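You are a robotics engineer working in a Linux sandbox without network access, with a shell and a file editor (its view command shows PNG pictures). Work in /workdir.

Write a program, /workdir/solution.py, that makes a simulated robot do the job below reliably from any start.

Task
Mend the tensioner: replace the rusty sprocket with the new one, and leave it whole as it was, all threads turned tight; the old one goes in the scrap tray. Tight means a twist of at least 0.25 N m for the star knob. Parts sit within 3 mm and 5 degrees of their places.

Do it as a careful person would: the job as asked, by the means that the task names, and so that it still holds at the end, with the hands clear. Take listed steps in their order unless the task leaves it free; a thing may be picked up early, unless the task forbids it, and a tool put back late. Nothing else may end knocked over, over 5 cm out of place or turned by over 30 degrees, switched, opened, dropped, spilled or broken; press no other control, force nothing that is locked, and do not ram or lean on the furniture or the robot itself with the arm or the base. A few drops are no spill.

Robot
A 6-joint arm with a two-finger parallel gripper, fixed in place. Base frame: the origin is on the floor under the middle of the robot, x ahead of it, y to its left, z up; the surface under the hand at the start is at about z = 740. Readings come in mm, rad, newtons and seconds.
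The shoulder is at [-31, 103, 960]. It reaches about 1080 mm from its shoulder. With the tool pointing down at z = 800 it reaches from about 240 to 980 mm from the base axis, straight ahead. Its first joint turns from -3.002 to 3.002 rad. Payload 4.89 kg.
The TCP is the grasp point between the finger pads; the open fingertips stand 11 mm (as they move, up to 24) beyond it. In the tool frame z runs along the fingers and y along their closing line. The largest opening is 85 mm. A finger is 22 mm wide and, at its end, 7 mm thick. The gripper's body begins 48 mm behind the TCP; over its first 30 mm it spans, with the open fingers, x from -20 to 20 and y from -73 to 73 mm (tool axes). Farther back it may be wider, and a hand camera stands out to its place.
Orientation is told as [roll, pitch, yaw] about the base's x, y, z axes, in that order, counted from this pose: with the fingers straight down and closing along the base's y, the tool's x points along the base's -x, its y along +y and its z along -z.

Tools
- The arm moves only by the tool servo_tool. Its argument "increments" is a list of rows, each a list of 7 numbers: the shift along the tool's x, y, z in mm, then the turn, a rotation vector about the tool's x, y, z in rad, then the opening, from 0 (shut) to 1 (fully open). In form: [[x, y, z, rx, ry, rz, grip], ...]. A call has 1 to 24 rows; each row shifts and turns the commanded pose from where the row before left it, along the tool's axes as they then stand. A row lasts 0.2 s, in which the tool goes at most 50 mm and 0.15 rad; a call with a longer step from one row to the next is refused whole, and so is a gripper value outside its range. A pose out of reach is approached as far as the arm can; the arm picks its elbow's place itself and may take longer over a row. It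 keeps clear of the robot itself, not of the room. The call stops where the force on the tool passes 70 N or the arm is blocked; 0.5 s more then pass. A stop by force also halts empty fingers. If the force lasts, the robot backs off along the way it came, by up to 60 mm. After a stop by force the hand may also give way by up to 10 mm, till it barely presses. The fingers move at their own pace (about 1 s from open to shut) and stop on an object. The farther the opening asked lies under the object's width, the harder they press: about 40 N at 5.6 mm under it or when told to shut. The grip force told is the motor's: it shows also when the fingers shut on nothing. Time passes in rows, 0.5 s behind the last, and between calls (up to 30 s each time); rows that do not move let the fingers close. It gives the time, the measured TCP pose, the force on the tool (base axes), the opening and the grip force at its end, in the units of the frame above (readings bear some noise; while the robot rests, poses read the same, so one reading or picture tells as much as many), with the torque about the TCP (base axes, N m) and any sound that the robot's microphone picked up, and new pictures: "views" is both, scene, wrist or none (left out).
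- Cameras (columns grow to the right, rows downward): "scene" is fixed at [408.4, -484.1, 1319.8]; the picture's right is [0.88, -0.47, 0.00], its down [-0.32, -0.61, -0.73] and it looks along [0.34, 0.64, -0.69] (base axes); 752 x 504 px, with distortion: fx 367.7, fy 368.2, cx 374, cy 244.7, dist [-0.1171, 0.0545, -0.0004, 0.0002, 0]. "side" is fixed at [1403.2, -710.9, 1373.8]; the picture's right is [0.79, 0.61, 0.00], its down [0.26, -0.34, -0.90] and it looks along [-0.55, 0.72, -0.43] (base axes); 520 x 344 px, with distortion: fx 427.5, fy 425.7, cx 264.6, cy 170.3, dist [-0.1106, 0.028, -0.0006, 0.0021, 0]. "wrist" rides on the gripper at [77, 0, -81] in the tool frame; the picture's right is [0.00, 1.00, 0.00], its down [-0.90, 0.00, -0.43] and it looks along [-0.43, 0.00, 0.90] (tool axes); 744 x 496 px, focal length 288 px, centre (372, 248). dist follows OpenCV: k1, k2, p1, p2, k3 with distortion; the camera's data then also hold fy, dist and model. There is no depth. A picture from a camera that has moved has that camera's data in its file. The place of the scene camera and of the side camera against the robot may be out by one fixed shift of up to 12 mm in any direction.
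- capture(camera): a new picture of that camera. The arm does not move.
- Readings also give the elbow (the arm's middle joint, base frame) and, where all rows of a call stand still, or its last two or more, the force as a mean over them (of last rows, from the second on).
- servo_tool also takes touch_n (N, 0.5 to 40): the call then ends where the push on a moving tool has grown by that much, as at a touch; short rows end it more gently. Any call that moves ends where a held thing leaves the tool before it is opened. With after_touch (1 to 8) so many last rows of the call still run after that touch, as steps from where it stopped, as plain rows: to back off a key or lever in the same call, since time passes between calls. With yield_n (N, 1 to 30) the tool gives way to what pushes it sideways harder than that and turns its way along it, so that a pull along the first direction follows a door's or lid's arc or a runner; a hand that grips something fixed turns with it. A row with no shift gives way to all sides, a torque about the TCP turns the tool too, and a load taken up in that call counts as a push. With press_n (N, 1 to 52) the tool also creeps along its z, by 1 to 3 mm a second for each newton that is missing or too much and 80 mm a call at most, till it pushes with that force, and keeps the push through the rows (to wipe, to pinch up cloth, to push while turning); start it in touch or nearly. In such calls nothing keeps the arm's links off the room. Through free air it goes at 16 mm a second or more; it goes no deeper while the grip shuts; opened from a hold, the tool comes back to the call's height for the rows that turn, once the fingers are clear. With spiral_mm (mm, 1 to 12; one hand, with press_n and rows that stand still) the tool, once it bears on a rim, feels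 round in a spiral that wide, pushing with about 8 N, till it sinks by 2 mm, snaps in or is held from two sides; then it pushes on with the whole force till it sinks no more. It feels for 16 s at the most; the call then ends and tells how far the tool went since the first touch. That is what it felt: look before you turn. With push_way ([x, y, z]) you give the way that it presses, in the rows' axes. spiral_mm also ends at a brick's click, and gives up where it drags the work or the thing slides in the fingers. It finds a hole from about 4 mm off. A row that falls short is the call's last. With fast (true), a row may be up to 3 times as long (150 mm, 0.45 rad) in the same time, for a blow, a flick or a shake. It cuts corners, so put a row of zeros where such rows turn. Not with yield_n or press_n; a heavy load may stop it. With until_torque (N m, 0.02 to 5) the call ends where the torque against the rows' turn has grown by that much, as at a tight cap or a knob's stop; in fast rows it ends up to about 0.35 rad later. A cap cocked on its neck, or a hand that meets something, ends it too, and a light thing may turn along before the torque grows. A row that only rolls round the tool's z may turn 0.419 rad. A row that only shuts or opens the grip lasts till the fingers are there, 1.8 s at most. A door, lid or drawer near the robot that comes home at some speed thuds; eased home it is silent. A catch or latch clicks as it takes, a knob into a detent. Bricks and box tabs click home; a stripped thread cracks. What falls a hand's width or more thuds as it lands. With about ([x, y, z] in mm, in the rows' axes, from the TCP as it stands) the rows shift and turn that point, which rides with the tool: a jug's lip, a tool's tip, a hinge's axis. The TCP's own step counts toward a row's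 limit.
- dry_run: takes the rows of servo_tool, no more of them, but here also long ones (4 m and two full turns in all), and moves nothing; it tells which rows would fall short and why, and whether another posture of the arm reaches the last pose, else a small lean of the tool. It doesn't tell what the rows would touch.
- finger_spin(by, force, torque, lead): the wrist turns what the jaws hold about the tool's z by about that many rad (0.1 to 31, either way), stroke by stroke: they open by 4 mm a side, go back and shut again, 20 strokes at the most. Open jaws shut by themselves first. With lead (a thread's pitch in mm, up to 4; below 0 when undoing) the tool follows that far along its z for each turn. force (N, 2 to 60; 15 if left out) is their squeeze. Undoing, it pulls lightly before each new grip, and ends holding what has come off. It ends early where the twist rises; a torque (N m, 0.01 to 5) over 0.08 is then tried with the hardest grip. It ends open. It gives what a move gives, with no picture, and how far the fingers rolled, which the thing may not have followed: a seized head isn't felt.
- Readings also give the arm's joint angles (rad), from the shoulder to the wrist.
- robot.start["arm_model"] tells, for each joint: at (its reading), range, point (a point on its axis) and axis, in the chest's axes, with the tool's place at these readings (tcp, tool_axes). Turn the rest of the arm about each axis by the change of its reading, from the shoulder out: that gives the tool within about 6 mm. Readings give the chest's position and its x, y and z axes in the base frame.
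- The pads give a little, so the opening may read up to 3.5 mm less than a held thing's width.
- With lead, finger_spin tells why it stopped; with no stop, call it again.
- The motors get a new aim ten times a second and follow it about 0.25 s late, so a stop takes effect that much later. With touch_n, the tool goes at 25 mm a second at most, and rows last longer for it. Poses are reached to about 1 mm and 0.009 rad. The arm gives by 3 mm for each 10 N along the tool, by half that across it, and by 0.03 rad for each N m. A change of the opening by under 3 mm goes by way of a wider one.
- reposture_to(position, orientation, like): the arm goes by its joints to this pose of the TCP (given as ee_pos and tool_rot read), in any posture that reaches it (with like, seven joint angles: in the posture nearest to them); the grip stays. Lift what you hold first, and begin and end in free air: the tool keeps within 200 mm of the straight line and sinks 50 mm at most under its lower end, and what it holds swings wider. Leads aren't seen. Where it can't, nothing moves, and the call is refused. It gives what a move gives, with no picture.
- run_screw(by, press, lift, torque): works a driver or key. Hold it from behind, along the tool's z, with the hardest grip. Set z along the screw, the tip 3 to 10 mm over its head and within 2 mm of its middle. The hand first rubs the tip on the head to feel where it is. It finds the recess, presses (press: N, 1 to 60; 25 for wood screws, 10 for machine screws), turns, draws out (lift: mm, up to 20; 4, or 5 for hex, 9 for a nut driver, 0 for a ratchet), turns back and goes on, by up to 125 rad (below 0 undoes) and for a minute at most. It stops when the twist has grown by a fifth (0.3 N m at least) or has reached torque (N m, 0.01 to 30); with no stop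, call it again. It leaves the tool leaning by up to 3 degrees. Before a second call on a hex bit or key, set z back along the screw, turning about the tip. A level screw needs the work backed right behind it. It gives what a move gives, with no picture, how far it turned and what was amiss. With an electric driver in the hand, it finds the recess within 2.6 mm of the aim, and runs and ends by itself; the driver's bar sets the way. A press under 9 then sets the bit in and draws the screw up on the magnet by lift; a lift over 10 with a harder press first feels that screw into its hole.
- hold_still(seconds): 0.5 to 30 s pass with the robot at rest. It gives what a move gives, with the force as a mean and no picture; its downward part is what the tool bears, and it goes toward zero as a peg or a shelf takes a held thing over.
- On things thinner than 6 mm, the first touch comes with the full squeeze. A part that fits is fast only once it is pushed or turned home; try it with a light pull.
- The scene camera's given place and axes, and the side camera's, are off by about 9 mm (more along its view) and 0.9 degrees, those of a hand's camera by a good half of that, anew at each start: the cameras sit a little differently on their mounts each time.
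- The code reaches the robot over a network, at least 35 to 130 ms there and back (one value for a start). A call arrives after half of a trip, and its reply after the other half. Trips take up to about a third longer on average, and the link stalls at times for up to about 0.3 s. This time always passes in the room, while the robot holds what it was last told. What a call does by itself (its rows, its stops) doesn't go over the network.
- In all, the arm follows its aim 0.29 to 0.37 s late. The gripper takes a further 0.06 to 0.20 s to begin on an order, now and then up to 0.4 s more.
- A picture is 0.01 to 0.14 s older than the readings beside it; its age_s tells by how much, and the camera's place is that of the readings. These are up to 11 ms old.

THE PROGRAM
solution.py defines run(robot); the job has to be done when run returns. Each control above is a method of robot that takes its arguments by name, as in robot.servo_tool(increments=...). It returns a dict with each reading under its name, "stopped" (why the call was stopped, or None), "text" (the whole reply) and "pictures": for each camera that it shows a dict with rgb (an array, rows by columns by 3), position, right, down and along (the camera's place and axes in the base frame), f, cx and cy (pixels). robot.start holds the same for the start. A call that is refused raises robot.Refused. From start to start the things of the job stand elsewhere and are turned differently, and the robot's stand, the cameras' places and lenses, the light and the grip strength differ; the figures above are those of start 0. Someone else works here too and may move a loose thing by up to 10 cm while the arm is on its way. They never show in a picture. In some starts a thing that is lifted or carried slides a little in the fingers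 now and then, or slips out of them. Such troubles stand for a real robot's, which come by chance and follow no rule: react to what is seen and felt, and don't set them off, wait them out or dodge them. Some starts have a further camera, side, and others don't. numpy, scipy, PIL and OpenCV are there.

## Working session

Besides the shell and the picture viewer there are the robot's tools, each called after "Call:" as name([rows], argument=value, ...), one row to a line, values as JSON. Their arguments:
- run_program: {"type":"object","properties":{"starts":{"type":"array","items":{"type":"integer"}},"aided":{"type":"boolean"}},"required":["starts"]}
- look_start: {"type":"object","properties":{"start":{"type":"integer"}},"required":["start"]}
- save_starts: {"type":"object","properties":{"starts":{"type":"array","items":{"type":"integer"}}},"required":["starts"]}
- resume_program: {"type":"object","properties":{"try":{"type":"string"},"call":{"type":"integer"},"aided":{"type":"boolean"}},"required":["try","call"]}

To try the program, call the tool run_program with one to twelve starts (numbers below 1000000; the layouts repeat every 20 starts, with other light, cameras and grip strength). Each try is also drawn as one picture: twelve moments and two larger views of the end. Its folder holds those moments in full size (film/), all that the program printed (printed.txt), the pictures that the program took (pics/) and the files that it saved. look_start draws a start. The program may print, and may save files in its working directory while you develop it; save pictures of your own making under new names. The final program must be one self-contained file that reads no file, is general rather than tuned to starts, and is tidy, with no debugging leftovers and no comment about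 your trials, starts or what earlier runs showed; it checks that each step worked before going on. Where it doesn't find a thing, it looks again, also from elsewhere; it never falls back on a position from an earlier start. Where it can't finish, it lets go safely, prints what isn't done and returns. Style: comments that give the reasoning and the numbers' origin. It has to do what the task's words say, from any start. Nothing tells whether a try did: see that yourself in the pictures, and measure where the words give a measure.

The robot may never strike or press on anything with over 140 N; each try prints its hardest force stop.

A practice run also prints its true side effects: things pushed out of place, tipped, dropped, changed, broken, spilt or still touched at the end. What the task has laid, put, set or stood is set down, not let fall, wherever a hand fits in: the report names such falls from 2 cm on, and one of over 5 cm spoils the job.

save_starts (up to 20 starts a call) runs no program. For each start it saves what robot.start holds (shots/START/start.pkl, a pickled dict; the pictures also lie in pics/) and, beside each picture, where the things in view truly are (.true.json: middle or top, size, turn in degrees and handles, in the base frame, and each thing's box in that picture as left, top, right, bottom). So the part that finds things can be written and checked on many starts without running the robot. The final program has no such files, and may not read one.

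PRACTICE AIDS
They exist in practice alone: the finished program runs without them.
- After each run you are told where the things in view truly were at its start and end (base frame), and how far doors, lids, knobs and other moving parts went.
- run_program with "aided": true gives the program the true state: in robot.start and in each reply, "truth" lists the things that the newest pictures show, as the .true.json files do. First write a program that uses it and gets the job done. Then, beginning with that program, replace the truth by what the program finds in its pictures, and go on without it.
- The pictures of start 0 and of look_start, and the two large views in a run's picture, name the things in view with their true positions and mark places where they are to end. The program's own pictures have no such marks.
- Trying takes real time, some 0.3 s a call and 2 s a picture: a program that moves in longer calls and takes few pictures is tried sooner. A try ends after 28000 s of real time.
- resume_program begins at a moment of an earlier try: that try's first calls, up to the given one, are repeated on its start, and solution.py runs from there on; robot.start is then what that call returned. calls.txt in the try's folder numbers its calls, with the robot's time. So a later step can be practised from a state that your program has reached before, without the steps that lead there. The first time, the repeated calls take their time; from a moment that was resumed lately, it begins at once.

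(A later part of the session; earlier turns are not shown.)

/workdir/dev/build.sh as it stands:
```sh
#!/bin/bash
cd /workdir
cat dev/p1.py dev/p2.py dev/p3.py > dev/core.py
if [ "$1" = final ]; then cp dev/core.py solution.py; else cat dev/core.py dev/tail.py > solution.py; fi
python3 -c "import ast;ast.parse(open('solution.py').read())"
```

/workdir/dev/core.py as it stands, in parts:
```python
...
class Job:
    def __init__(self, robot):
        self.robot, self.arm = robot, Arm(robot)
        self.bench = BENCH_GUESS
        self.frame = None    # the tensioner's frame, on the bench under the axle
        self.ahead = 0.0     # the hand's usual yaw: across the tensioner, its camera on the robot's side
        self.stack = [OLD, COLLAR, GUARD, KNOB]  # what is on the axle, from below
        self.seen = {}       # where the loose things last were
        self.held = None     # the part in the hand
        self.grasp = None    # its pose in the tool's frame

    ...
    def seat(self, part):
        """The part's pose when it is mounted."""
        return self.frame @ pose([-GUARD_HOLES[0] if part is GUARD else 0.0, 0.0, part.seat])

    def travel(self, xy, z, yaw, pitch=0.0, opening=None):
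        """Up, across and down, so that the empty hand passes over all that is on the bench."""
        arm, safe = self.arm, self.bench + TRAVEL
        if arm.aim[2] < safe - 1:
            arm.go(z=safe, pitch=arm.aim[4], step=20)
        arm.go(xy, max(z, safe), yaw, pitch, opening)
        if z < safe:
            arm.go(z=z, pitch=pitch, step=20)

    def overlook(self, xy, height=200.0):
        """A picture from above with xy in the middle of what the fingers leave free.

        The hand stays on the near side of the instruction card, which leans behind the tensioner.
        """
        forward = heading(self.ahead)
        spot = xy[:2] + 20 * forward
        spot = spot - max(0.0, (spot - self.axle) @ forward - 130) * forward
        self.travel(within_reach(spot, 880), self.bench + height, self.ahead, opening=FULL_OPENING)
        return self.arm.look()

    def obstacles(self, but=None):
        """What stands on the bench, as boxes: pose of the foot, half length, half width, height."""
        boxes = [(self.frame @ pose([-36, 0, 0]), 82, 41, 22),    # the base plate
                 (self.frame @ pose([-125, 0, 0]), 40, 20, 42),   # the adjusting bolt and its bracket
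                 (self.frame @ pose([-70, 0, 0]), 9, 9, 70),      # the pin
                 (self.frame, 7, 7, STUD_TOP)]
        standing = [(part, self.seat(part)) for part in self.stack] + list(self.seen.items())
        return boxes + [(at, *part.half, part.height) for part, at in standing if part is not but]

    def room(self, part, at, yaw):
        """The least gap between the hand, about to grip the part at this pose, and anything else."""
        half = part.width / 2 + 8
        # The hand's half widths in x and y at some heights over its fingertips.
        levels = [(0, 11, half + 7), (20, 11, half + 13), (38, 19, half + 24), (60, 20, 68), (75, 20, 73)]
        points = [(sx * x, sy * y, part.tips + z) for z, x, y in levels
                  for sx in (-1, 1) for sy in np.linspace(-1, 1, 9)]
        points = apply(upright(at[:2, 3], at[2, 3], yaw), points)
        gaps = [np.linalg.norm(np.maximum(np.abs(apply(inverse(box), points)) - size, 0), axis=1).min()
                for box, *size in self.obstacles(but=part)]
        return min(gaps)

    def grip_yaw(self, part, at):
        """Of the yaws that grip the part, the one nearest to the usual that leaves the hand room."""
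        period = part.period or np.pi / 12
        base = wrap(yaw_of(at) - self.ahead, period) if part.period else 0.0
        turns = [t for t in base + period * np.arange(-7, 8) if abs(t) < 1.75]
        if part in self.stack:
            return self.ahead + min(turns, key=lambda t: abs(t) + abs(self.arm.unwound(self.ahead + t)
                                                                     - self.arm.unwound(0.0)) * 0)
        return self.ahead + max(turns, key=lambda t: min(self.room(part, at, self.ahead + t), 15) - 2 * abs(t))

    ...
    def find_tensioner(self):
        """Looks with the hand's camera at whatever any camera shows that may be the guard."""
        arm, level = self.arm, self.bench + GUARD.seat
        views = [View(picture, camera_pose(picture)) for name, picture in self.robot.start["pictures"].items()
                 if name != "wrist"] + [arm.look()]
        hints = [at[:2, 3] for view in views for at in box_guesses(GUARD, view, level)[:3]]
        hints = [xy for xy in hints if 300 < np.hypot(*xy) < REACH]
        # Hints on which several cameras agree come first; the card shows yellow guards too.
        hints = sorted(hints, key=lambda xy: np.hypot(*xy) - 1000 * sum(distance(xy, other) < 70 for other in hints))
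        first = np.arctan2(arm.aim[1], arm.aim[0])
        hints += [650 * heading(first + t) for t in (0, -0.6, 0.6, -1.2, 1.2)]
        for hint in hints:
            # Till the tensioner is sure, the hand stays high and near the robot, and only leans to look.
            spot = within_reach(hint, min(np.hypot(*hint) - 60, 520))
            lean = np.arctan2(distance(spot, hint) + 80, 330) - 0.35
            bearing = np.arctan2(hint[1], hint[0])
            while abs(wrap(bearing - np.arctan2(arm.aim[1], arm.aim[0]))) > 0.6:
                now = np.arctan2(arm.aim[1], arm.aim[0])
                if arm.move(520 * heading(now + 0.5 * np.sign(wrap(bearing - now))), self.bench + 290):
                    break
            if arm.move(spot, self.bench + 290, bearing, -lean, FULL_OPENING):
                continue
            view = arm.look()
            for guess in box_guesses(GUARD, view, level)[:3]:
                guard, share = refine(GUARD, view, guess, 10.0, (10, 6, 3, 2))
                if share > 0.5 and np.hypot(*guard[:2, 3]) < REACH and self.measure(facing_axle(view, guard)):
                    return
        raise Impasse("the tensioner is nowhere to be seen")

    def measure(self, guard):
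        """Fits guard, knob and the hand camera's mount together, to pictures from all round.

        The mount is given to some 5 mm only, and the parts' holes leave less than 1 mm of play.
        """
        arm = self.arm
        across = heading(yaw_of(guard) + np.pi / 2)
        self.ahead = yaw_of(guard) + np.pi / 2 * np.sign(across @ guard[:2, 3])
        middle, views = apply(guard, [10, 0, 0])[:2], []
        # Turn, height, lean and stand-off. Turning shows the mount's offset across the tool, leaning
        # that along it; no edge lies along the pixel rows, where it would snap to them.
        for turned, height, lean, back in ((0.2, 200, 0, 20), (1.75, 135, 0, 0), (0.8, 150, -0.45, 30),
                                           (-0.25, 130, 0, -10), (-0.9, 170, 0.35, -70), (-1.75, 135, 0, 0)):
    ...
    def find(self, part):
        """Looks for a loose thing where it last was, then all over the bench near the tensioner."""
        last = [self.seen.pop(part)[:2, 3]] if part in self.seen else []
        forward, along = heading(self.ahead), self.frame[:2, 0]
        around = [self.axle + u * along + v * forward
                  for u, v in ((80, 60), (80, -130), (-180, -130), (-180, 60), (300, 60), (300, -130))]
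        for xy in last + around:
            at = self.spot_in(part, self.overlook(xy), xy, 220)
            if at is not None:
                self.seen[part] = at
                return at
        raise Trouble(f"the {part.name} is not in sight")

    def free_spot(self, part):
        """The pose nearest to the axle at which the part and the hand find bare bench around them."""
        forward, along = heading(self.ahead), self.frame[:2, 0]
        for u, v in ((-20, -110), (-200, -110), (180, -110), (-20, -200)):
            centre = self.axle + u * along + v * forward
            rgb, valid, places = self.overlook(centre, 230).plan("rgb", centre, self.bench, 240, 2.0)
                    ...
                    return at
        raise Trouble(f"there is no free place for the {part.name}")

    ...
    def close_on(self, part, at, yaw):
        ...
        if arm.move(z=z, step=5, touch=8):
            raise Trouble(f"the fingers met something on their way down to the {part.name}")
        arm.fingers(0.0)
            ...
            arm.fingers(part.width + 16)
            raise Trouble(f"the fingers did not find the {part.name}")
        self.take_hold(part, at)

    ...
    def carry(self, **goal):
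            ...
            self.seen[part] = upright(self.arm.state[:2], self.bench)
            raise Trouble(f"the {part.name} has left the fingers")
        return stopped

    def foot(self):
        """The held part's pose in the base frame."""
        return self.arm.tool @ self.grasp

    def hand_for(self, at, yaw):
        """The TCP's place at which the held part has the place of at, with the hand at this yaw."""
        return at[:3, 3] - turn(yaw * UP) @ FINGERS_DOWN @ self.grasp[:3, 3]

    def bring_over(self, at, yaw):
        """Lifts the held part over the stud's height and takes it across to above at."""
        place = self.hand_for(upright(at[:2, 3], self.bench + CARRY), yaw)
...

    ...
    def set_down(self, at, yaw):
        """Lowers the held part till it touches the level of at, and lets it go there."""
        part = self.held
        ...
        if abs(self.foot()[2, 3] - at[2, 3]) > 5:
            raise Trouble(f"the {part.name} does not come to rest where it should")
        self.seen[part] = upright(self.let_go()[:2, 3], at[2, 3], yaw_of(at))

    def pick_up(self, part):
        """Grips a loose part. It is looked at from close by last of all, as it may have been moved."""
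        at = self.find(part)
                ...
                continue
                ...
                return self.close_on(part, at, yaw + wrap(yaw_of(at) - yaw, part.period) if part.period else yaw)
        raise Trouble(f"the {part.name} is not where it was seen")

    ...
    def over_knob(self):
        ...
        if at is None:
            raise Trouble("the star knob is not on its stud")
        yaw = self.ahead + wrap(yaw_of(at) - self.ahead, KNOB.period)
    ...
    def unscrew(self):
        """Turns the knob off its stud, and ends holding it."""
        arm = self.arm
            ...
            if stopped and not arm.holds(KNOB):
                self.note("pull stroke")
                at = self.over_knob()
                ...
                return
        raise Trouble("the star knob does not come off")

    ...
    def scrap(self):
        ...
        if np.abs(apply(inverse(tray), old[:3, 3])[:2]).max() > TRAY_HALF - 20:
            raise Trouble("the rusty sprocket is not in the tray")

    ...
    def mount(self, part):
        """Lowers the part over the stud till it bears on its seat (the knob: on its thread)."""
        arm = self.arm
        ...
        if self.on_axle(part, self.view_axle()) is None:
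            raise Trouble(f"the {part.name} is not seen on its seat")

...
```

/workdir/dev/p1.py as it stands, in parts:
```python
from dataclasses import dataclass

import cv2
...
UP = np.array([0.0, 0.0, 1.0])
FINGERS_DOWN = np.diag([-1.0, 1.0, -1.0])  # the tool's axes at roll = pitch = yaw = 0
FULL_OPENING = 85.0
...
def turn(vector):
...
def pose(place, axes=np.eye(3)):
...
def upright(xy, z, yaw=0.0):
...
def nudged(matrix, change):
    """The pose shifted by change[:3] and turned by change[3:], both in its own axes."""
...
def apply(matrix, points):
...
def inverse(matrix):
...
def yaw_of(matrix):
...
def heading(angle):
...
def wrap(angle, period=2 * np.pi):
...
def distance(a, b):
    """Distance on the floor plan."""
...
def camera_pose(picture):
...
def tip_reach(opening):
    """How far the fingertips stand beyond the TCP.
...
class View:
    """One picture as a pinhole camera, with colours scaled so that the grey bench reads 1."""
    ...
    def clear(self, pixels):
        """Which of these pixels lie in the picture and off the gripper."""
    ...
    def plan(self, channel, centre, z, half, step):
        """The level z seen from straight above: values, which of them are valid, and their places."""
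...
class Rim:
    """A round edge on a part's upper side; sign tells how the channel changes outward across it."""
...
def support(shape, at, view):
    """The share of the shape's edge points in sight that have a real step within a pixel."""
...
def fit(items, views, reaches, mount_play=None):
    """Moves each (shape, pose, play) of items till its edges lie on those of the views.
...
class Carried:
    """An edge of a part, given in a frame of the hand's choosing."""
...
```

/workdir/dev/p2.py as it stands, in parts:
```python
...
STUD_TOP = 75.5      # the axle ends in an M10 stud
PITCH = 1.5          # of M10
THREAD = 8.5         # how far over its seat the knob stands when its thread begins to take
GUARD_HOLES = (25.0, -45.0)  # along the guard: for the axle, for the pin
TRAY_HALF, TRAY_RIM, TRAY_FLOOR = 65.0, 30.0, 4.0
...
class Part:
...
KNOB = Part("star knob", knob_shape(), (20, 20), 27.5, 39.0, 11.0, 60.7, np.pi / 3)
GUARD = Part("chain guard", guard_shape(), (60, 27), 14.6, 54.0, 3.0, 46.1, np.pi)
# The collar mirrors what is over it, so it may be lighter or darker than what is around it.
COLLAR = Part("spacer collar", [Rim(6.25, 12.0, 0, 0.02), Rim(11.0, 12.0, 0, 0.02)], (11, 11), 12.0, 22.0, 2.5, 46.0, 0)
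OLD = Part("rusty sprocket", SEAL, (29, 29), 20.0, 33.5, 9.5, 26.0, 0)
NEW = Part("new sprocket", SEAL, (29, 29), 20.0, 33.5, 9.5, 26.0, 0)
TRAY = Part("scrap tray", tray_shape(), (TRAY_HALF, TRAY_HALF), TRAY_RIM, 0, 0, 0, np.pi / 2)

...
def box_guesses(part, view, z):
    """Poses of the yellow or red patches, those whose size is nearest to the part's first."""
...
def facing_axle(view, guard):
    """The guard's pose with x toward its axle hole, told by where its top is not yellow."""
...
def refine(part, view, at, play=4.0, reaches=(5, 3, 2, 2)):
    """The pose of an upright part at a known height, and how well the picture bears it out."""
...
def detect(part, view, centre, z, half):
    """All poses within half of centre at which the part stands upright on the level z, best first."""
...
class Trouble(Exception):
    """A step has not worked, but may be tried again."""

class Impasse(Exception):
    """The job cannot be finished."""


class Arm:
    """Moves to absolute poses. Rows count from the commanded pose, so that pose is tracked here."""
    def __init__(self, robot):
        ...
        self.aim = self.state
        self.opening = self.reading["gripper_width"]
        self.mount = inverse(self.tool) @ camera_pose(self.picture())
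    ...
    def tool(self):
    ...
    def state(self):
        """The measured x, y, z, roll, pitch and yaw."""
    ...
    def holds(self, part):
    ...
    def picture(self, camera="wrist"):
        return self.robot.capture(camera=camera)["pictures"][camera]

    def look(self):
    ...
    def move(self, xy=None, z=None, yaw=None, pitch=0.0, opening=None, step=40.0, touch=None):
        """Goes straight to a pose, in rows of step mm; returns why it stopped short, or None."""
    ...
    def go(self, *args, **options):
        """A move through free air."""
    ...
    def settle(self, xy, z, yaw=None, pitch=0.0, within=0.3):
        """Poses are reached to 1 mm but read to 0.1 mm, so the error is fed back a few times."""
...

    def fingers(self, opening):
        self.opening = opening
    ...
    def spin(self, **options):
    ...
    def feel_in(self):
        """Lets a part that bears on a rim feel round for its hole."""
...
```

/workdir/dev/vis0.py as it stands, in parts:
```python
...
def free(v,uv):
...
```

```bash
cd /workdir; cp dev/p3.py dev/p3_v1.py; python3 - <<'E'
p=open('dev/p2.py').read()
p=p.replace('''# The collar mirrors what is over it, so it may be lighter or darker than what is around it.
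COLLAR = Part("spacer collar", [Rim(6.25, 12.0, 0, 0.02), Rim(11.0, 12.0, 0, 0.02)], (11, 11), 12.0, 22.0, 2.5, 46.0, 0)
''','''# The collar mirrors what is over it, so it may be lighter or darker than what is around it.
# Its rims show at the foot of their chamfers.
BUSH = [Rim(6.25, 11.3, 0, 0.02), Rim(11.0, 11.3, 0, 0.02)]
COLLAR = Part("spacer collar", BUSH, (11, 11), 12.0, 22.0, 2.5, 46.0, 0)
''')
p=p.replace('''    def fingers(self, opening):''','''    def lower(self, z, touch=5.0):
        """Goes down gently till something is touched, at most to z; tells whether something was."""
        return self.move(z=z, step=3, touch=touch) is not None

    def fingers(self, opening):''')
open('dev/p2.py','w').write(p)
E
cat > dev/p3.py <<'E'


# ---------------------------------------------------------------- the job

BENCH_GUESS = 740.0  # from the robot's description; measured once the tensioner is found
NEAR, FAR = 450.0, 960.0  # the hand's radius: nearer, the elbow may meet the robot's own body
TRAVEL = 130.0       # the empty hand's TCP over the bench: its tips then clear the knob by 17 mm
SLIDE = 13.0         # the pads overlap a part by no more, so it cannot slide farther and stay held
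CARRY = STUD_TOP + SLIDE + 2  # a carried part's foot over the bench
GAP = 16.0           # the fingers open by this much more than a part's width
TIGHT = 0.42         # N m: well over the 0.25 asked, under the 0.6 at which the pads slip


def at_radius(xy, least, most):
    radius = np.hypot(*xy[:2])
    return np.asarray(xy[:2]) * np.clip(radius, least, most) / radius


def bearing(xy):
    return np.arctan2(xy[1], xy[0])


class Job:
    def __init__(self, robot):
        self.robot, self.arm = robot, Arm(robot)
        self.bench = BENCH_GUESS
        self.frame = None    # the tensioner's frame, on the bench under the axle
        self.ahead = 0.0     # the hand's usual yaw: across the tensioner, its camera on the robot's side
        self.stack = {OLD, COLLAR, GUARD, KNOB}  # what is, or may be, on the axle
        self.seen = {}       # where the loose things last were
        self.held = None     # the part in the hand
        self.grasp = None    # its pose in the tool's frame
        self.spots = []      # free places for it

    # ------------------------------------------------------------ getting about

    @property
    def axle(self):
        return self.frame[:2, 3]

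    def beside(self, along, ahead):
        """A place by its distances from the axle: along the tensioner, and across it away from the robot."""
        return self.axle + along * self.frame[:2, 0] + ahead * heading(self.ahead)

    def seat(self, part):
        """The part's pose when it is mounted."""
        return self.frame @ pose([-GUARD_HOLES[0] if part is GUARD else 0.0, 0.0, part.seat])

    def travel(self, xy, z, yaw, opening=FULL_OPENING):
        """Up, across and down, so that the empty hand passes over all that is on the bench."""
        arm, safe = self.arm, self.bench + TRAVEL
        if arm.aim[2] < safe - 1:
            arm.go(z=safe, step=20)
        arm.go(xy, max(z, safe), yaw, opening=opening)
        if z < safe:
            arm.go(z=z, step=20)

    def overlook(self, xy, height=200.0):
        """A picture from above with xy in the middle of what the fingers leave free.

        The hand stays on the near side of the instruction card, which leans behind the tensioner.
        """
        forward = heading(self.ahead)
        spot = xy[:2] + 20 * forward
        spot = spot - max(0.0, (spot - self.axle) @ forward - 130) * forward
        self.travel(at_radius(spot, NEAR, FAR - 80), self.bench + height, self.ahead)
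        return self.arm.look()

    def obstacles(self, but=None):
        """What stands on the bench, as boxes: pose of the foot, half length, half width, height."""
        boxes = [(self.frame @ pose([-36, 0, 0]), 82, 41, 22),    # the base plate
                 (self.frame @ pose([-125, 0, 0]), 40, 20, 42),   # the adjusting bolt and its bracket
                 (self.frame @ pose([-70, 0, 0]), 9, 9, 70),      # the pin
                 (self.frame, 7, 7, STUD_TOP)]
        standing = [(part, self.seat(part)) for part in self.stack] + list(self.seen.items())
        return boxes + [(at, *part.half, part.height) for part, at in standing if part is not but]

    def room(self, part, at, yaw):
        """The least gap between the hand, about to grip the part at this pose, and anything else."""
        half = (part.width + GAP) / 2
        # The hand's half widths in x and y at some heights over its fingertips.
        levels = [(0, 11, half + 7), (20, 11, half + 13), (38, 19, half + 24), (60, 20, 68), (75, 20, 73)]
        points = [(sx * x, sy * y, part.tips + z) for z, x, y in levels
                  for sx in (-1, 1) for sy in np.linspace(-1, 1, 9)]
        points = apply(upright(at[:2, 3], at[2, 3], yaw), points)
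        return min(np.linalg.norm(np.maximum(np.abs(apply(inverse(box), points)) - size, 0), axis=1).min()
                   for box, *size in self.obstacles(but=part))

    def grip_yaw(self, part, at):
        """Of the yaws that grip the part, the one nearest to the usual that leaves the hand room."""
        period = part.period or np.pi / 12
        base = wrap(yaw_of(at) - self.ahead, period) if part.period else 0.0
        turns = [t for t in base + period * np.arange(-7, 8) if abs(t) < 1.75]
        wrist = wrap(self.ahead - bearing(at[:2, 3]))  # its joint should stay near the middle of its range
        return self.ahead + max(turns, key=lambda t: min(self.room(part, at, self.ahead + t), 15)
                                - 2 * abs(t) - 0.5 * abs(t + wrist))

    def stays_put(self, part, at):
        """Looks again from 70 mm aside. A drawing on the card is off the level, and so seems to move."""
        arm = self.arm
        aside = heading(arm.aim[5] + np.pi / 2)
        aside = aside * np.copysign(70, aside @ (at[:2, 3] - arm.aim[:2]))
        arm.go(at_radius(arm.aim[:2] + aside, NEAR, FAR - 60), pitch=arm.aim[4])
        again, share = refine(part, arm.look(), at)
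        return share > 0.45 and distance(again[:2, 3], at[:2, 3]) < 4

    # ------------------------------------------------------------ finding the tensioner

    def find_tensioner(self):
        """Looks with the hand's camera at whatever any camera shows that may be the guard."""
        arm, level, height = self.arm, self.bench + GUARD.seat, self.bench + 290
        views = [View(picture, camera_pose(picture)) for name, picture in self.robot.start["pictures"].items()
                 if name != "wrist"] + [arm.look()]
        hints = [at[:2, 3] for view in views for at in box_guesses(GUARD, view, level)[:3]]
        hints = [xy for xy in hints if NEAR < np.hypot(*xy) < FAR]
        # Hints on which several cameras agree come first; the card shows yellow guards too.
        hints = sorted(hints, key=lambda xy: np.hypot(*xy) - 1000 * sum(distance(xy, o) < 70 for o in hints))
        for hint in hints + [650 * heading(t) for t in (0, -0.6, -1.2, 0.6, 1.2)]:
            # Till the tensioner is sure, the hand stays high and near the robot, and only leans to look.
            for angle in np.linspace(bearing(arm.aim), bearing(hint), 5)[1:-1]:
                if abs(bearing(hint) - angle) > 0.3:
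                    arm.move(520 * heading(angle), height, angle)
            spot = 520 * heading(bearing(hint))
            lean = np.arctan2(np.hypot(*hint) - 440, 330) - 0.35  # the camera itself leans by 0.45 rad
            if arm.move(spot, height, bearing(hint), -max(lean, 0), FULL_OPENING):
                continue
            view = arm.look()
            for guess in box_guesses(GUARD, view, level)[:3]:
                guard, share = refine(GUARD, view, guess, 10.0, (10, 6, 3, 2))
                if (share > 0.5 and NEAR < np.hypot(*guard[:2, 3]) < FAR and self.stays_put(GUARD, guard)
                        and self.measure(facing_axle(view, guard))):
                    return
        raise Trouble("the tensioner is nowhere to be seen")

    def measure(self, guard):
        """Fits guard, knob and the hand camera's mount together, to pictures from all round.

        The mount is given to some 5 mm only, and the parts' holes leave less than 1 mm of play.
        """
        arm = self.arm
        across = np.copysign(np.pi / 2, heading(yaw_of(guard) + np.pi / 2) @ guard[:2, 3])
        middle, views = apply(guard, [10, 0, 0])[:2], []
        # Turn, height, lean and stand-off. Turning shows the mount's offset across the tool, leaning
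        # that along it; no edge lies along the pixel rows, where it would snap to them.
        for turned, height, lean, back in ((0.2, 200, 0, 20), (1.75, 135, 0, 0), (0.8, 150, -0.45, 30),
                                           (-0.25, 130, 0, -10), (-0.9, 170, 0.35, -70), (-1.75, 135, 0, 0)):
            yaw = yaw_of(guard) + across + turned
            arm.go(middle - back * heading(yaw), self.bench + height, yaw, lean)
            views.append(arm.look())
        mount_play = [6, 6, 6, 0.012, 0.012, 0.012]
        guard, = fit([(GUARD.shape, guard, [15, 15, 10, 0, 0, 0.1])], views, (24, 16, 10, 6, 3), mount_play)
        on_guard = guard @ pose([GUARD_HOLES[0], 0, GUARD.height])
        knobs = [refine(KNOB, views[3], nudged(on_guard, [0, 0, 0, 0, 0, t]), 1.0, (3, 2))
                 for t in np.arange(3) * KNOB.period / 3]
        knob = max(knobs, key=lambda f: f[1])[0]
        guard, knob = fit([(GUARD.shape, guard, [3, 3, 3, 0, 0, 0.05]), (KNOB.shape, knob, [3, 3, 3, 0, 0, 0.2])],
                          views, (3, 2, 2), mount_play)
        for part, at in ((GUARD, guard), (KNOB, knob)):
            if np.median([support(part.shape, at, view) for view in views]) < 0.6:
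                return False
        arm.mount = views[0].mount
        self.bench = guard[2, 3] - GUARD.seat
        self.frame = upright(knob[:2, 3], self.bench, yaw_of(guard))
        self.ahead = yaw_of(guard) + across
        return True

    # ------------------------------------------------------------ finding loose things

    def sightings(self, part, view, centre, half):
        """The poses near centre at which this picture shows the part, on the bench or in the tray."""
        others = [(box, size) for box, *size in self.obstacles(but=part) if size[0] != TRAY_HALF]
        found = []
        for level in (0.0, TRAY_FLOOR) if part is OLD else (0.0,):
            for at in detect(part, view, centre, self.bench + level, half):
                taken = any(np.all(np.abs(apply(inverse(box), at[:3, 3])[:2]) < size[:2]) for box, size in others)
                if part is TRAY or (not taken and self.in_tray(at) == (level > 0)):
                    found.append(at)
        return found

    def in_tray(self, at):
        return TRAY in self.seen and np.abs(apply(inverse(self.seen[TRAY]), at[:3, 3])[:2]).max() < TRAY_HALF - 8

    def find(self, part):
        """Looks for a loose thing where it last was, then all over the bench near the tensioner."""
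        last = [self.seen[part][:2, 3]] if part in self.seen else []
        around = [self.beside(*place) for place in
                  ((80, 60), (80, -130), (-180, -130), (-180, 60), (300, 60), (300, -130))]
        for xy in last + around:
            for at in self.sightings(part, self.overlook(xy), xy, 220):
                if part is TRAY or (last and distance(at[:2, 3], last[0]) < 5) or self.stays_put(part, at):
                    self.seen[part] = at
                    return at
        raise Trouble(f"the {part.name} is not in sight")

    def free_spots(self, part):
        """Poses with bare bench around part and hand, nearest to the axle first, and away from the card."""
        along = self.frame[:2, 0]
        for place in ((-20, -110), (-200, -110), (180, -110), (-20, -200)):
            centre = self.beside(*place)
            rgb, valid, places = self.overlook(centre, 230).plan("rgb", centre, self.bench, 240, 2.0)
            light = cv2.GaussianBlur(rgb.mean(axis=2), (0, 0), 0.8)
            steps = cv2.morphologyEx(light, cv2.MORPH_GRADIENT, np.ones((3, 3))) > 0.16
            tinted = cv2.blur(np.ptp(rgb, axis=2), (3, 3)) > 0.15 * light
            bare = np.pad(valid & ~steps & ~tinted & (light > 0.5), 1)
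            gap = 2.0 * cv2.distanceTransform(bare.astype(np.uint8), cv2.DIST_L2, 5)[1:-1, 1:-1]
            # An oblong part needs that gap at both its ends as well.
            ends = (part.half[0] - part.half[1]) * np.outer((-1, 0, 1), along) / 2.0
            gap = np.min([cv2.warpAffine(gap, np.c_[np.eye(2), end], gap.shape[::-1]) for end in ends], axis=0)
            spots = []
            for xy in sorted(places[::4, ::4][gap[::4, ::4] > part.half[1] + 38], key=lambda xy: distance(xy, self.axle)):
                at = upright(xy, self.bench, yaw_of(self.frame))
                if (NEAR < np.hypot(*xy) < FAR - 100 and (xy - self.axle) @ heading(self.ahead) < 0
                        and all(distance(xy, spot[:2, 3]) > 80 for spot in spots) and len(spots) < 3
                        and self.room(part, at, self.grip_yaw(part, at)) > 20):
                    spots.append(at)
            if spots:
                return spots
        raise Trouble(f"there is no free place for the {part.name}")

    # ------------------------------------------------------------ gripping and carrying

    def grip_height(self, part, at):
        return at[2, 3] + part.tips + tip_reach(part.width)

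    def surround(self, part, at, yaw):
        """Lowers the open fingers round the part."""
        self.arm.settle(at[:2, 3], self.arm.aim[2], yaw, within=0.6)
        if self.arm.lower(self.grip_height(part, at), touch=8):
            raise Trouble(f"the fingers met something on their way down to the {part.name}")

    def grip(self, part, at):
        """Shuts the fingers on the part, which is at this pose, and notes how it sits in them."""
        self.arm.fingers(0.0)
        if not self.arm.holds(part):
            self.arm.fingers(part.width + GAP)
            raise Trouble(f"the fingers did not find the {part.name}")
        self.held, self.grasp = part, inverse(self.arm.tool) @ at
        self.grasp[1, 3] = 0.0  # the fingers centre it
        self.seen.pop(part, None)
        self.stack.discard(part)

    def see_grasp(self):
        """Measures anew how the held knob or guard sits in the fingers: it may have slid down or tipped."""
        view, part = self.arm.look(), self.held
        at = self.foot()
        at = max((nudged(at, [0, 0, -down, 0, 0, t]) for down in np.arange(-3, SLIDE, 1.5)
                  for t in (np.arange(6) * KNOB.period / 6 if part is KNOB else [0])),
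                 key=lambda at: support(part.shape, at, view))
        level = pose(at[:3, 3], view.tool[:3, :3])
        shape = [Carried(edge, inverse(level) @ at) for edge in part.shape]
        play = [1, 0.3, 2, 0, 0.01, 0.1] if part is KNOB else [2, 0.3, 3, 0, 0.05, 0.02]
        moved, = fit([(shape, level, play)], [view], (5, 3, 2, 2))
        self.note("grasp", part.name, (inverse(view.tool) @ moved)[:3, 3] - self.grasp[:3, 3], support(shape, moved, view))
        if support(shape, moved, view) > 0.6:
            self.grasp = inverse(view.tool) @ moved @ inverse(level) @ at

    def foot(self):
        """The held part's pose in the base frame."""
        return self.arm.tool @ self.grasp

    def hand_for(self, at, yaw):
        """The TCP's place at which the held part has the place of at, with the hand at this yaw."""
        return at[:3, 3] - turn(yaw * UP) @ FINGERS_DOWN @ self.grasp[:3, 3]

    def check_hold(self):
        part = self.held
        if not self.arm.holds(part):
            self.held, self.seen[part] = None, upright(self.arm.state[:2], self.bench)
            if distance(self.arm.state, self.axle) < 40:
                self.stack.add(part)
            raise Trouble(f"the {part.name} has left the fingers")

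    def carry(self, **goal):
        stopped = self.arm.move(**goal)
        self.check_hold()
        if stopped:
            raise Trouble(f"the {self.held.name} is in the way of something")

    def bring_over(self, at, yaw):
        """Lifts the held part over the stud's height and takes it across to above at."""
        place = self.hand_for(upright(at[:2, 3], self.bench + CARRY), yaw)
        if self.arm.aim[2] < place[2] - 1:
            self.carry(z=place[2], step=6)
        self.carry(xy=place, z=place[2], yaw=yaw, step=25)

    def let_go(self):
        self.arm.fingers(self.held.width + GAP)
        self.held = None
        self.arm.go(z=self.bench + TRAVEL, step=12)

    def set_down(self, at, yaw):
        """Lowers the held part till it touches the level of at, and lets it go there."""
        part = self.held
        self.bring_over(at, yaw)
        self.arm.lower(self.hand_for(at, yaw)[2] - 6, touch=4)
        self.check_hold()
        if not -5 < self.foot()[2, 3] - at[2, 3] < SLIDE:
            raise Trouble(f"the {part.name} does not come to rest where it should")
        self.seen[part] = upright(self.foot()[:2, 3], at[2, 3], yaw_of(self.foot()))
        self.let_go()

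    def pick_up(self, part):
        """Grips a loose part. It is looked at from close by last of all, as it may have been moved."""
        at = self.find(part)
        for _ in range(4):
            yaw = self.grip_yaw(part, at)
            self.travel(at[:2, 3], self.grip_height(part, at) + 36, yaw, part.width + GAP)
            near = self.sightings(part, self.arm.look(), at[:2, 3], 15)
            if near and distance(near[0][:2, 3], at[:2, 3]) < 4:
                at = near[0]
                self.surround(part, at, yaw + wrap(yaw_of(at) - yaw, part.period) if part.period else yaw)
                return self.grip(part, at)
            at = self.find(part)
        raise Trouble(f"the {part.name} is not where it was seen")

    # ------------------------------------------------------------ taking apart

    def on_axle(self, part):
        """The part's pose if it is topmost on the axle, on its seat or higher; else None."""
        arm, seat = self.arm, self.seat(part)
        if not part.period:
            # Steel on steel hardly shows in a picture, so the fingertips feel for it on both sides of the stud.
            tips = tip_reach(15.0)
            self.travel(self.axle, self.bench + STUD_TOP + part.height + tips + 5, self.ahead, 15.0)
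            arm.settle(self.axle, arm.aim[2], within=0.8)
            touched = arm.lower(seat[2, 3] + part.height + tips - 5, touch=4)
            foot = arm.state[2] - tips - part.height
            self.note("probe", part.name, touched, foot - seat[2, 3])
            return upright(self.axle, foot) if touched and foot > seat[2, 3] - 2.5 else None
        self.travel(self.beside(0, 8), self.bench + TRAVEL - 10, self.ahead)
        view = arm.look()
        turns = np.arange(4) * KNOB.period / 4 if part is KNOB else [0]
        at = max((nudged(seat, [0, 0, up, 0, 0, t]) for up in (0, 3, 6, 9) for t in turns),
                 key=lambda at: support(part.shape, at, view))
        play = [0.2, 0.2, 4, 0, 0, 0.3] if part is KNOB else [1, 0.5, 2, 0, 0.03, 0.02]
        at, = fit([(part.shape, at, play)], [view], (5, 3, 2, 2))
        self.note("on axle", part.name, at[:3, 3] - seat[:3, 3], support(part.shape, at, view))
        return at if support(part.shape, at, view) > 0.5 and distance(at[:2, 3], seat[:2, 3]) < 2.5 else None

    def reach_axle(self, part, at):
        """Puts the open fingers round a part on the axle."""
        yaw = self.grip_yaw(part, at) if part is GUARD else self.ahead
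        yaw += wrap(yaw_of(at) - yaw, part.period) if part.period else 0.0
        z = self.grip_height(part, at)
        if part.period:
            self.travel(at[:2, 3], z + 24, yaw, part.width + GAP)
        else:
            self.arm.go(z=z + 24, opening=part.width + GAP, step=12)
        self.surround(part, at, yaw)

    def reach_knob(self):
        """Puts the open fingers round the knob on its stud; returns its pose and its height over its seat."""
        at = self.on_axle(KNOB)
        if at is None:
            raise Trouble("the star knob is not on its stud")
        self.reach_axle(KNOB, at)
        return at, at[2, 3] - self.seat(KNOB)[2, 3]

    def unscrew(self):
        """Turns the knob off its stud, and ends holding it."""
        arm = self.arm
        for _ in range(8):
            at, risen = self.reach_knob()
            stopped = arm.spin(by=-31, force=20, torque=1.0 if risen < 2 else 0.3, lead=-PITCH)
            if stopped and not arm.holds(KNOB):
                # The last thread catches unless the knob is pulled: 3 mm are 10 N on the arm's spring.
                self.note("pull stroke")
                self.reach_knob()
                arm.fingers(0.0)
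                z = arm.state[2]
                arm.move(z=z + 3)
                arm.move(yaw=arm.aim[5] + 1.2)
                arm.move(z=z + 6)
                if arm.state[2] < z + 4:
                    arm.move(z=z)
                    arm.fingers(KNOB.width + GAP)
            if arm.holds(KNOB):
                self.grip(KNOB, upright(self.axle, arm.state[2] - KNOB.tips - tip_reach(KNOB.width), arm.state[5]))
                return self.see_grasp()
        raise Trouble("the star knob does not come off")

    def get(self, part):
        """Ends holding the part, from the axle if it is on there, else from the bench."""
        if self.held is part:
            return self.check_hold()
        at = self.on_axle(part) if part in self.stack else None
        if at is None:
            self.stack.discard(part)
            self.pick_up(part)
        elif part is KNOB:
            self.unscrew()
        else:
            self.reach_axle(part, at)
            self.grip(part, at)

    def put_aside(self, part):
        if self.held is not part:
            self.spots = self.free_spots(part)
        self.get(part)
        self.spots = self.spots[1:] + self.spots[:1]  # so that a second attempt goes elsewhere
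        spot = self.spots[-1]
        self.set_down(spot, self.yaw_for(spot) if part is GUARD else self.grip_yaw(part, spot))
        self.find(part)

    def yaw_for(self, at):
        """The hand's yaw at which the held part has the yaw of at."""
        return self.arm.state[5] + wrap(yaw_of(at) - yaw_of(self.foot()))

    def scrap(self):
        if self.held is not OLD:
            self.find(TRAY)
            if OLD in self.stack or not self.in_tray(self.find(OLD)):
                self.get(OLD)
        if self.held is OLD:
            for _ in range(4):
                tray = self.seen[TRAY][:2, 3]
                # A tray at the end of the arm's reach has 30 mm of play around the sprocket.
                spot = upright(at_radius(tray, 0, max(FAR - 20, np.hypot(*tray) - 22)), self.bench + TRAY_FLOOR)
                self.bring_over(spot, self.ahead)
                now = self.sightings(TRAY, self.arm.look(), tray, 150)
                if not now or distance(now[0][:2, 3], tray) < 8:
                    break
                self.seen[TRAY] = now[0]
            self.set_down(spot, self.ahead)
        self.find(TRAY)
        if not self.in_tray(self.find(OLD)):
            raise Trouble("the rusty sprocket is not in the tray")

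    # ------------------------------------------------------------ putting together

    def insert(self, part):
        """Lowers the part over the stud till it bears on its seat (the knob: on its thread)."""
        arm = self.arm
        self.get(part)
        seat = nudged(self.seat(part), [0, 0, THREAD if part is KNOB else 0, 0, 0, 0])
        self.bring_over(seat, self.yaw_for(seat) if part is GUARD else self.ahead)
        if part.period:
            self.see_grasp()
        yaw = self.yaw_for(seat) if part is GUARD else self.ahead
        place = self.hand_for(seat, yaw)
        arm.settle(place, place[2] + self.bench + CARRY - 4 - seat[2, 3], yaw)
        arm.lower(place[2] - 4, touch=6)
        self.check_hold()
        if self.foot()[2, 3] > seat[2, 3] + 2:
            arm.feel_in()
            self.check_hold()
            if part.period:
                self.see_grasp()
        # A round part may have slid unseen; well down over the stud it is safe to let go in any case.
        self.note("seated", part.name, self.foot()[:3, 3] - seat[:3, 3])
        if self.foot()[2, 3] > (seat[2, 3] + 2.5 if part.period else self.bench + STUD_TOP - 8):
            raise Trouble(f"the {part.name} does not go down over the stud")
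        self.stack.add(part)

    def mount(self, part):
        self.insert(part)
        self.let_go()
        at = self.on_axle(part)
        if at is None or at[2, 3] > self.seat(part)[2, 3] + 2:
            raise Trouble(f"the {part.name} is not on its seat")

    def screw_down(self):
        """Puts the knob on and turns it till it stops on the guard."""
        self.insert(KNOB)
        self.held, risen = None, THREAD + 2
        while risen > 1.5:
            stopped = self.arm.spin(by=31, force=15, torque=TIGHT, lead=PITCH)
            before, (_, risen) = risen, self.reach_knob()
            if risen > 1.5 and (stopped or risen > before - 1):
                raise Trouble("the star knob does not run down its thread")

    def tighten(self):
        """Turns the knob on in small steps till the wrist, at rest, reads the twist that is wanted."""
        arm = self.arm
        self.reach_knob()
        if not arm.spin(by=13, force=15, torque=TIGHT, lead=PITCH):
            raise Trouble("the star knob does not get tight")
        self.reach_knob()
        arm.fingers(0.0)
        twists = []
        while len(twists) < 40 and max(twists, default=0) < TIGHT:
            arm.move(yaw=arm.aim[5] - 0.015)
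            twists.append(arm.reading["moment"][2])
        self.note("twist", twists)
        arm.fingers(KNOB.width + GAP)
        if max(twists) < 0.32:  # the 0.25 asked and three times the reading's noise
            raise Trouble("the star knob is not tight")

    def inspect(self):
        """A last look at all that the job has to leave, which also takes the hand clear."""
        for part in (KNOB, GUARD):
            at = self.on_axle(part)
            if at is None or at[2, 3] > self.seat(part)[2, 3] + 2:
                raise Trouble(f"the {part.name} is not seen on its seat")
        self.scrap()

    # ------------------------------------------------------------ the whole

    def note(self, *what):
        pass

    def steps(self):
        return [("find the tensioner", self.find_tensioner),
                ("find the new sprocket", partial(self.find, NEW)),
                ("find the scrap tray", partial(self.find, TRAY)),
                *[(f"take the {part.name} off", partial(self.put_aside, part)) for part in (KNOB, GUARD, COLLAR)],
                ("put the rusty sprocket in the scrap tray", self.scrap),
                *[(f"put the {part.name} on", partial(self.mount, part)) for part in (NEW, COLLAR, GUARD)],
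                ("screw the star knob on", self.screw_down),
                ("tighten the star knob", self.tighten),
                ("check the result", self.inspect)]

    def give_up(self):
        """Sets down whatever is held, and takes the hand clear."""
        arm = self.arm
        if self.held is not None and arm.holds(self.held):
            if self.spots:
                with suppress(Trouble):
                    self.bring_over(self.spots[0], arm.aim[5])
            arm.lower(self.bench + 20)
        arm.fingers(min(arm.reading["gripper_width"] + GAP, FULL_OPENING))
        arm.move(z=max(arm.aim[2], self.bench + 200), step=12)


def attempt(step, tries=5):
    for _ in range(tries):
        try:
            step()
            return True
        except Trouble as trouble:
            print(f"Trouble: {trouble}.")
    return False


def run(robot):
    job = Job(robot)
    steps = job.steps()
    try:
        while steps and attempt(steps[0][1]):
            steps.pop(0)
    except robot.Refused as refusal:
        print(f"The robot refused a call: {refusal}")
    if steps:
        job.give_up()
        print("Not done: " + "; ".join(name for name, _ in steps) + ".")
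    else:
        print("The tensioner has its new sprocket and is tight; the rusty one is in the scrap tray.")
E
python3 - <<'E'
p=open('/workdir/dev/p1.py').read()
p=p.replace("from dataclasses import dataclass\n","from contextlib import suppress\nfrom dataclasses import dataclass\nfrom functools import partial\n")
open('/workdir/dev/p1.py','w').write(p)
p=open('/workdir/dev/p2.py').read()
p=p.replace('''class Impasse(Exception):
    """The job cannot be finished."""


''','')
open('/workdir/dev/p2.py','w').write(p)
E
cat > dev/tail.py <<'E'


# ======== development wrapper (not part of the final program)
import pickle, traceback, inspect, time, builtins
np.set_printoptions(precision=2,suppress=True,linewidth=200)
LOG=open('log.txt','w')
def log(*a): builtins.print(*a,file=LOG,flush=True)
def print(*a): log(*a); builtins.print(*a)
class Spy:
    def __init__(s,robot):
        s.r=robot; s.start=robot.start; s.Refused=robot.Refused; s.n=0; s.last=robot.start; s.job=None; s.views=[]
    def who(s):
        return '>'.join(f.function for f in inspect.stack(0)[2:][::-1] if f.function not in ('send','picture','look','go','run','do','_run','attempt','call','<module>','<listcomp>','main','_run_module_as_main','_run_code','move','travel'))[-70:]
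    def __getattr__(s,name):
        f=getattr(s.r,name)
        def call(**kw):
            rep=f(**kw); s.n+=1
            if name=='capture':
                pic={k:v for k,v in rep['pictures'][kw['camera']].items() if k!='rgb'}
                j=s.job
                s.views.append(dict(n=s.n,who=s.who(),pic=pic,cam=kw['camera'],ee_pos=s.last['ee_pos'],tool_rot=s.last['tool_rot'],width=s.last['gripper_width'],truth=rep.get('truth'),
                    mount=j and j.arm.mount,frame=j and j.frame,held=j and j.held and j.held.name,grasp=j and j.grasp,seen=j and {p.name:a for p,a in j.seen.items()},
                    stack=j and [p.name for p in j.stack],bench=j and j.bench,ahead=j and j.ahead))
                cv2.imwrite(f'v{s.n:03d}.png',rep['pictures'][kw['camera']]['rgb'][:,:,::-1],[cv2.IMWRITE_PNG_COMPRESSION,3])
                log(f'#{s.n} PIC',s.who())
            elif 'ee_pos' in rep:
                s.last=rep
                extra=[l for l in rep['text'].split('\n') if not l.startswith(('clock','ee_pos','tool_rot','force','mean force','moment','gripper_w','grip_f','joint','elbow','chest','stopped','strokes'))]
                log(f'#{s.n} {rep["clock"]}',s.who()[-40:],rep['ee_pos'],rep['tool_rot'],'F',rep['force'],'Mz',rep['moment'][2],'w',rep['gripper_width'],rep['grip_force'],(rep['stopped'] or '').replace('the force on the tool changed by as much as was asked','touch').split('; the commanded')[0][:200],extra or '')
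            return rep
        return call
Job.note=lambda s,*w: log('NOTE',*w)
_init=Job.__init__
def _init2(s,robot):
    _init(s,robot); robot.job=s
Job.__init__=_init2
_measure=Job.measure
def _measure2(s,g):
    ok=_measure(s,g)
    if ok:
        y=np.round(yaw_of(s.frame)/(np.pi/4))*np.pi/4; uv=turn(-y*UP)@s.frame[:3,3]
        log('NOTE frame err u,v,z,deg',wrap(uv[:2],10),round(s.bench-740,2),round(np.degrees(yaw_of(s.frame)-y),2),'mount',s.arm.mount[:3,3])
    else: log('NOTE measure failed')
    return ok
Job.measure=_measure2
_run=run
def run(robot):
    spy=Spy(robot)
    try: _run(spy)
    except Exception: print('CRASH',traceback.format_exc()[-600:])
    pickle.dump(spy.views,open('views.pkl','wb'))
E
dev/build.sh; df -h /workdir | tail -1; du -sh runs
```

```text
/dev/vda        252G  2.5G   79G   3% /
1.1G	runs
```

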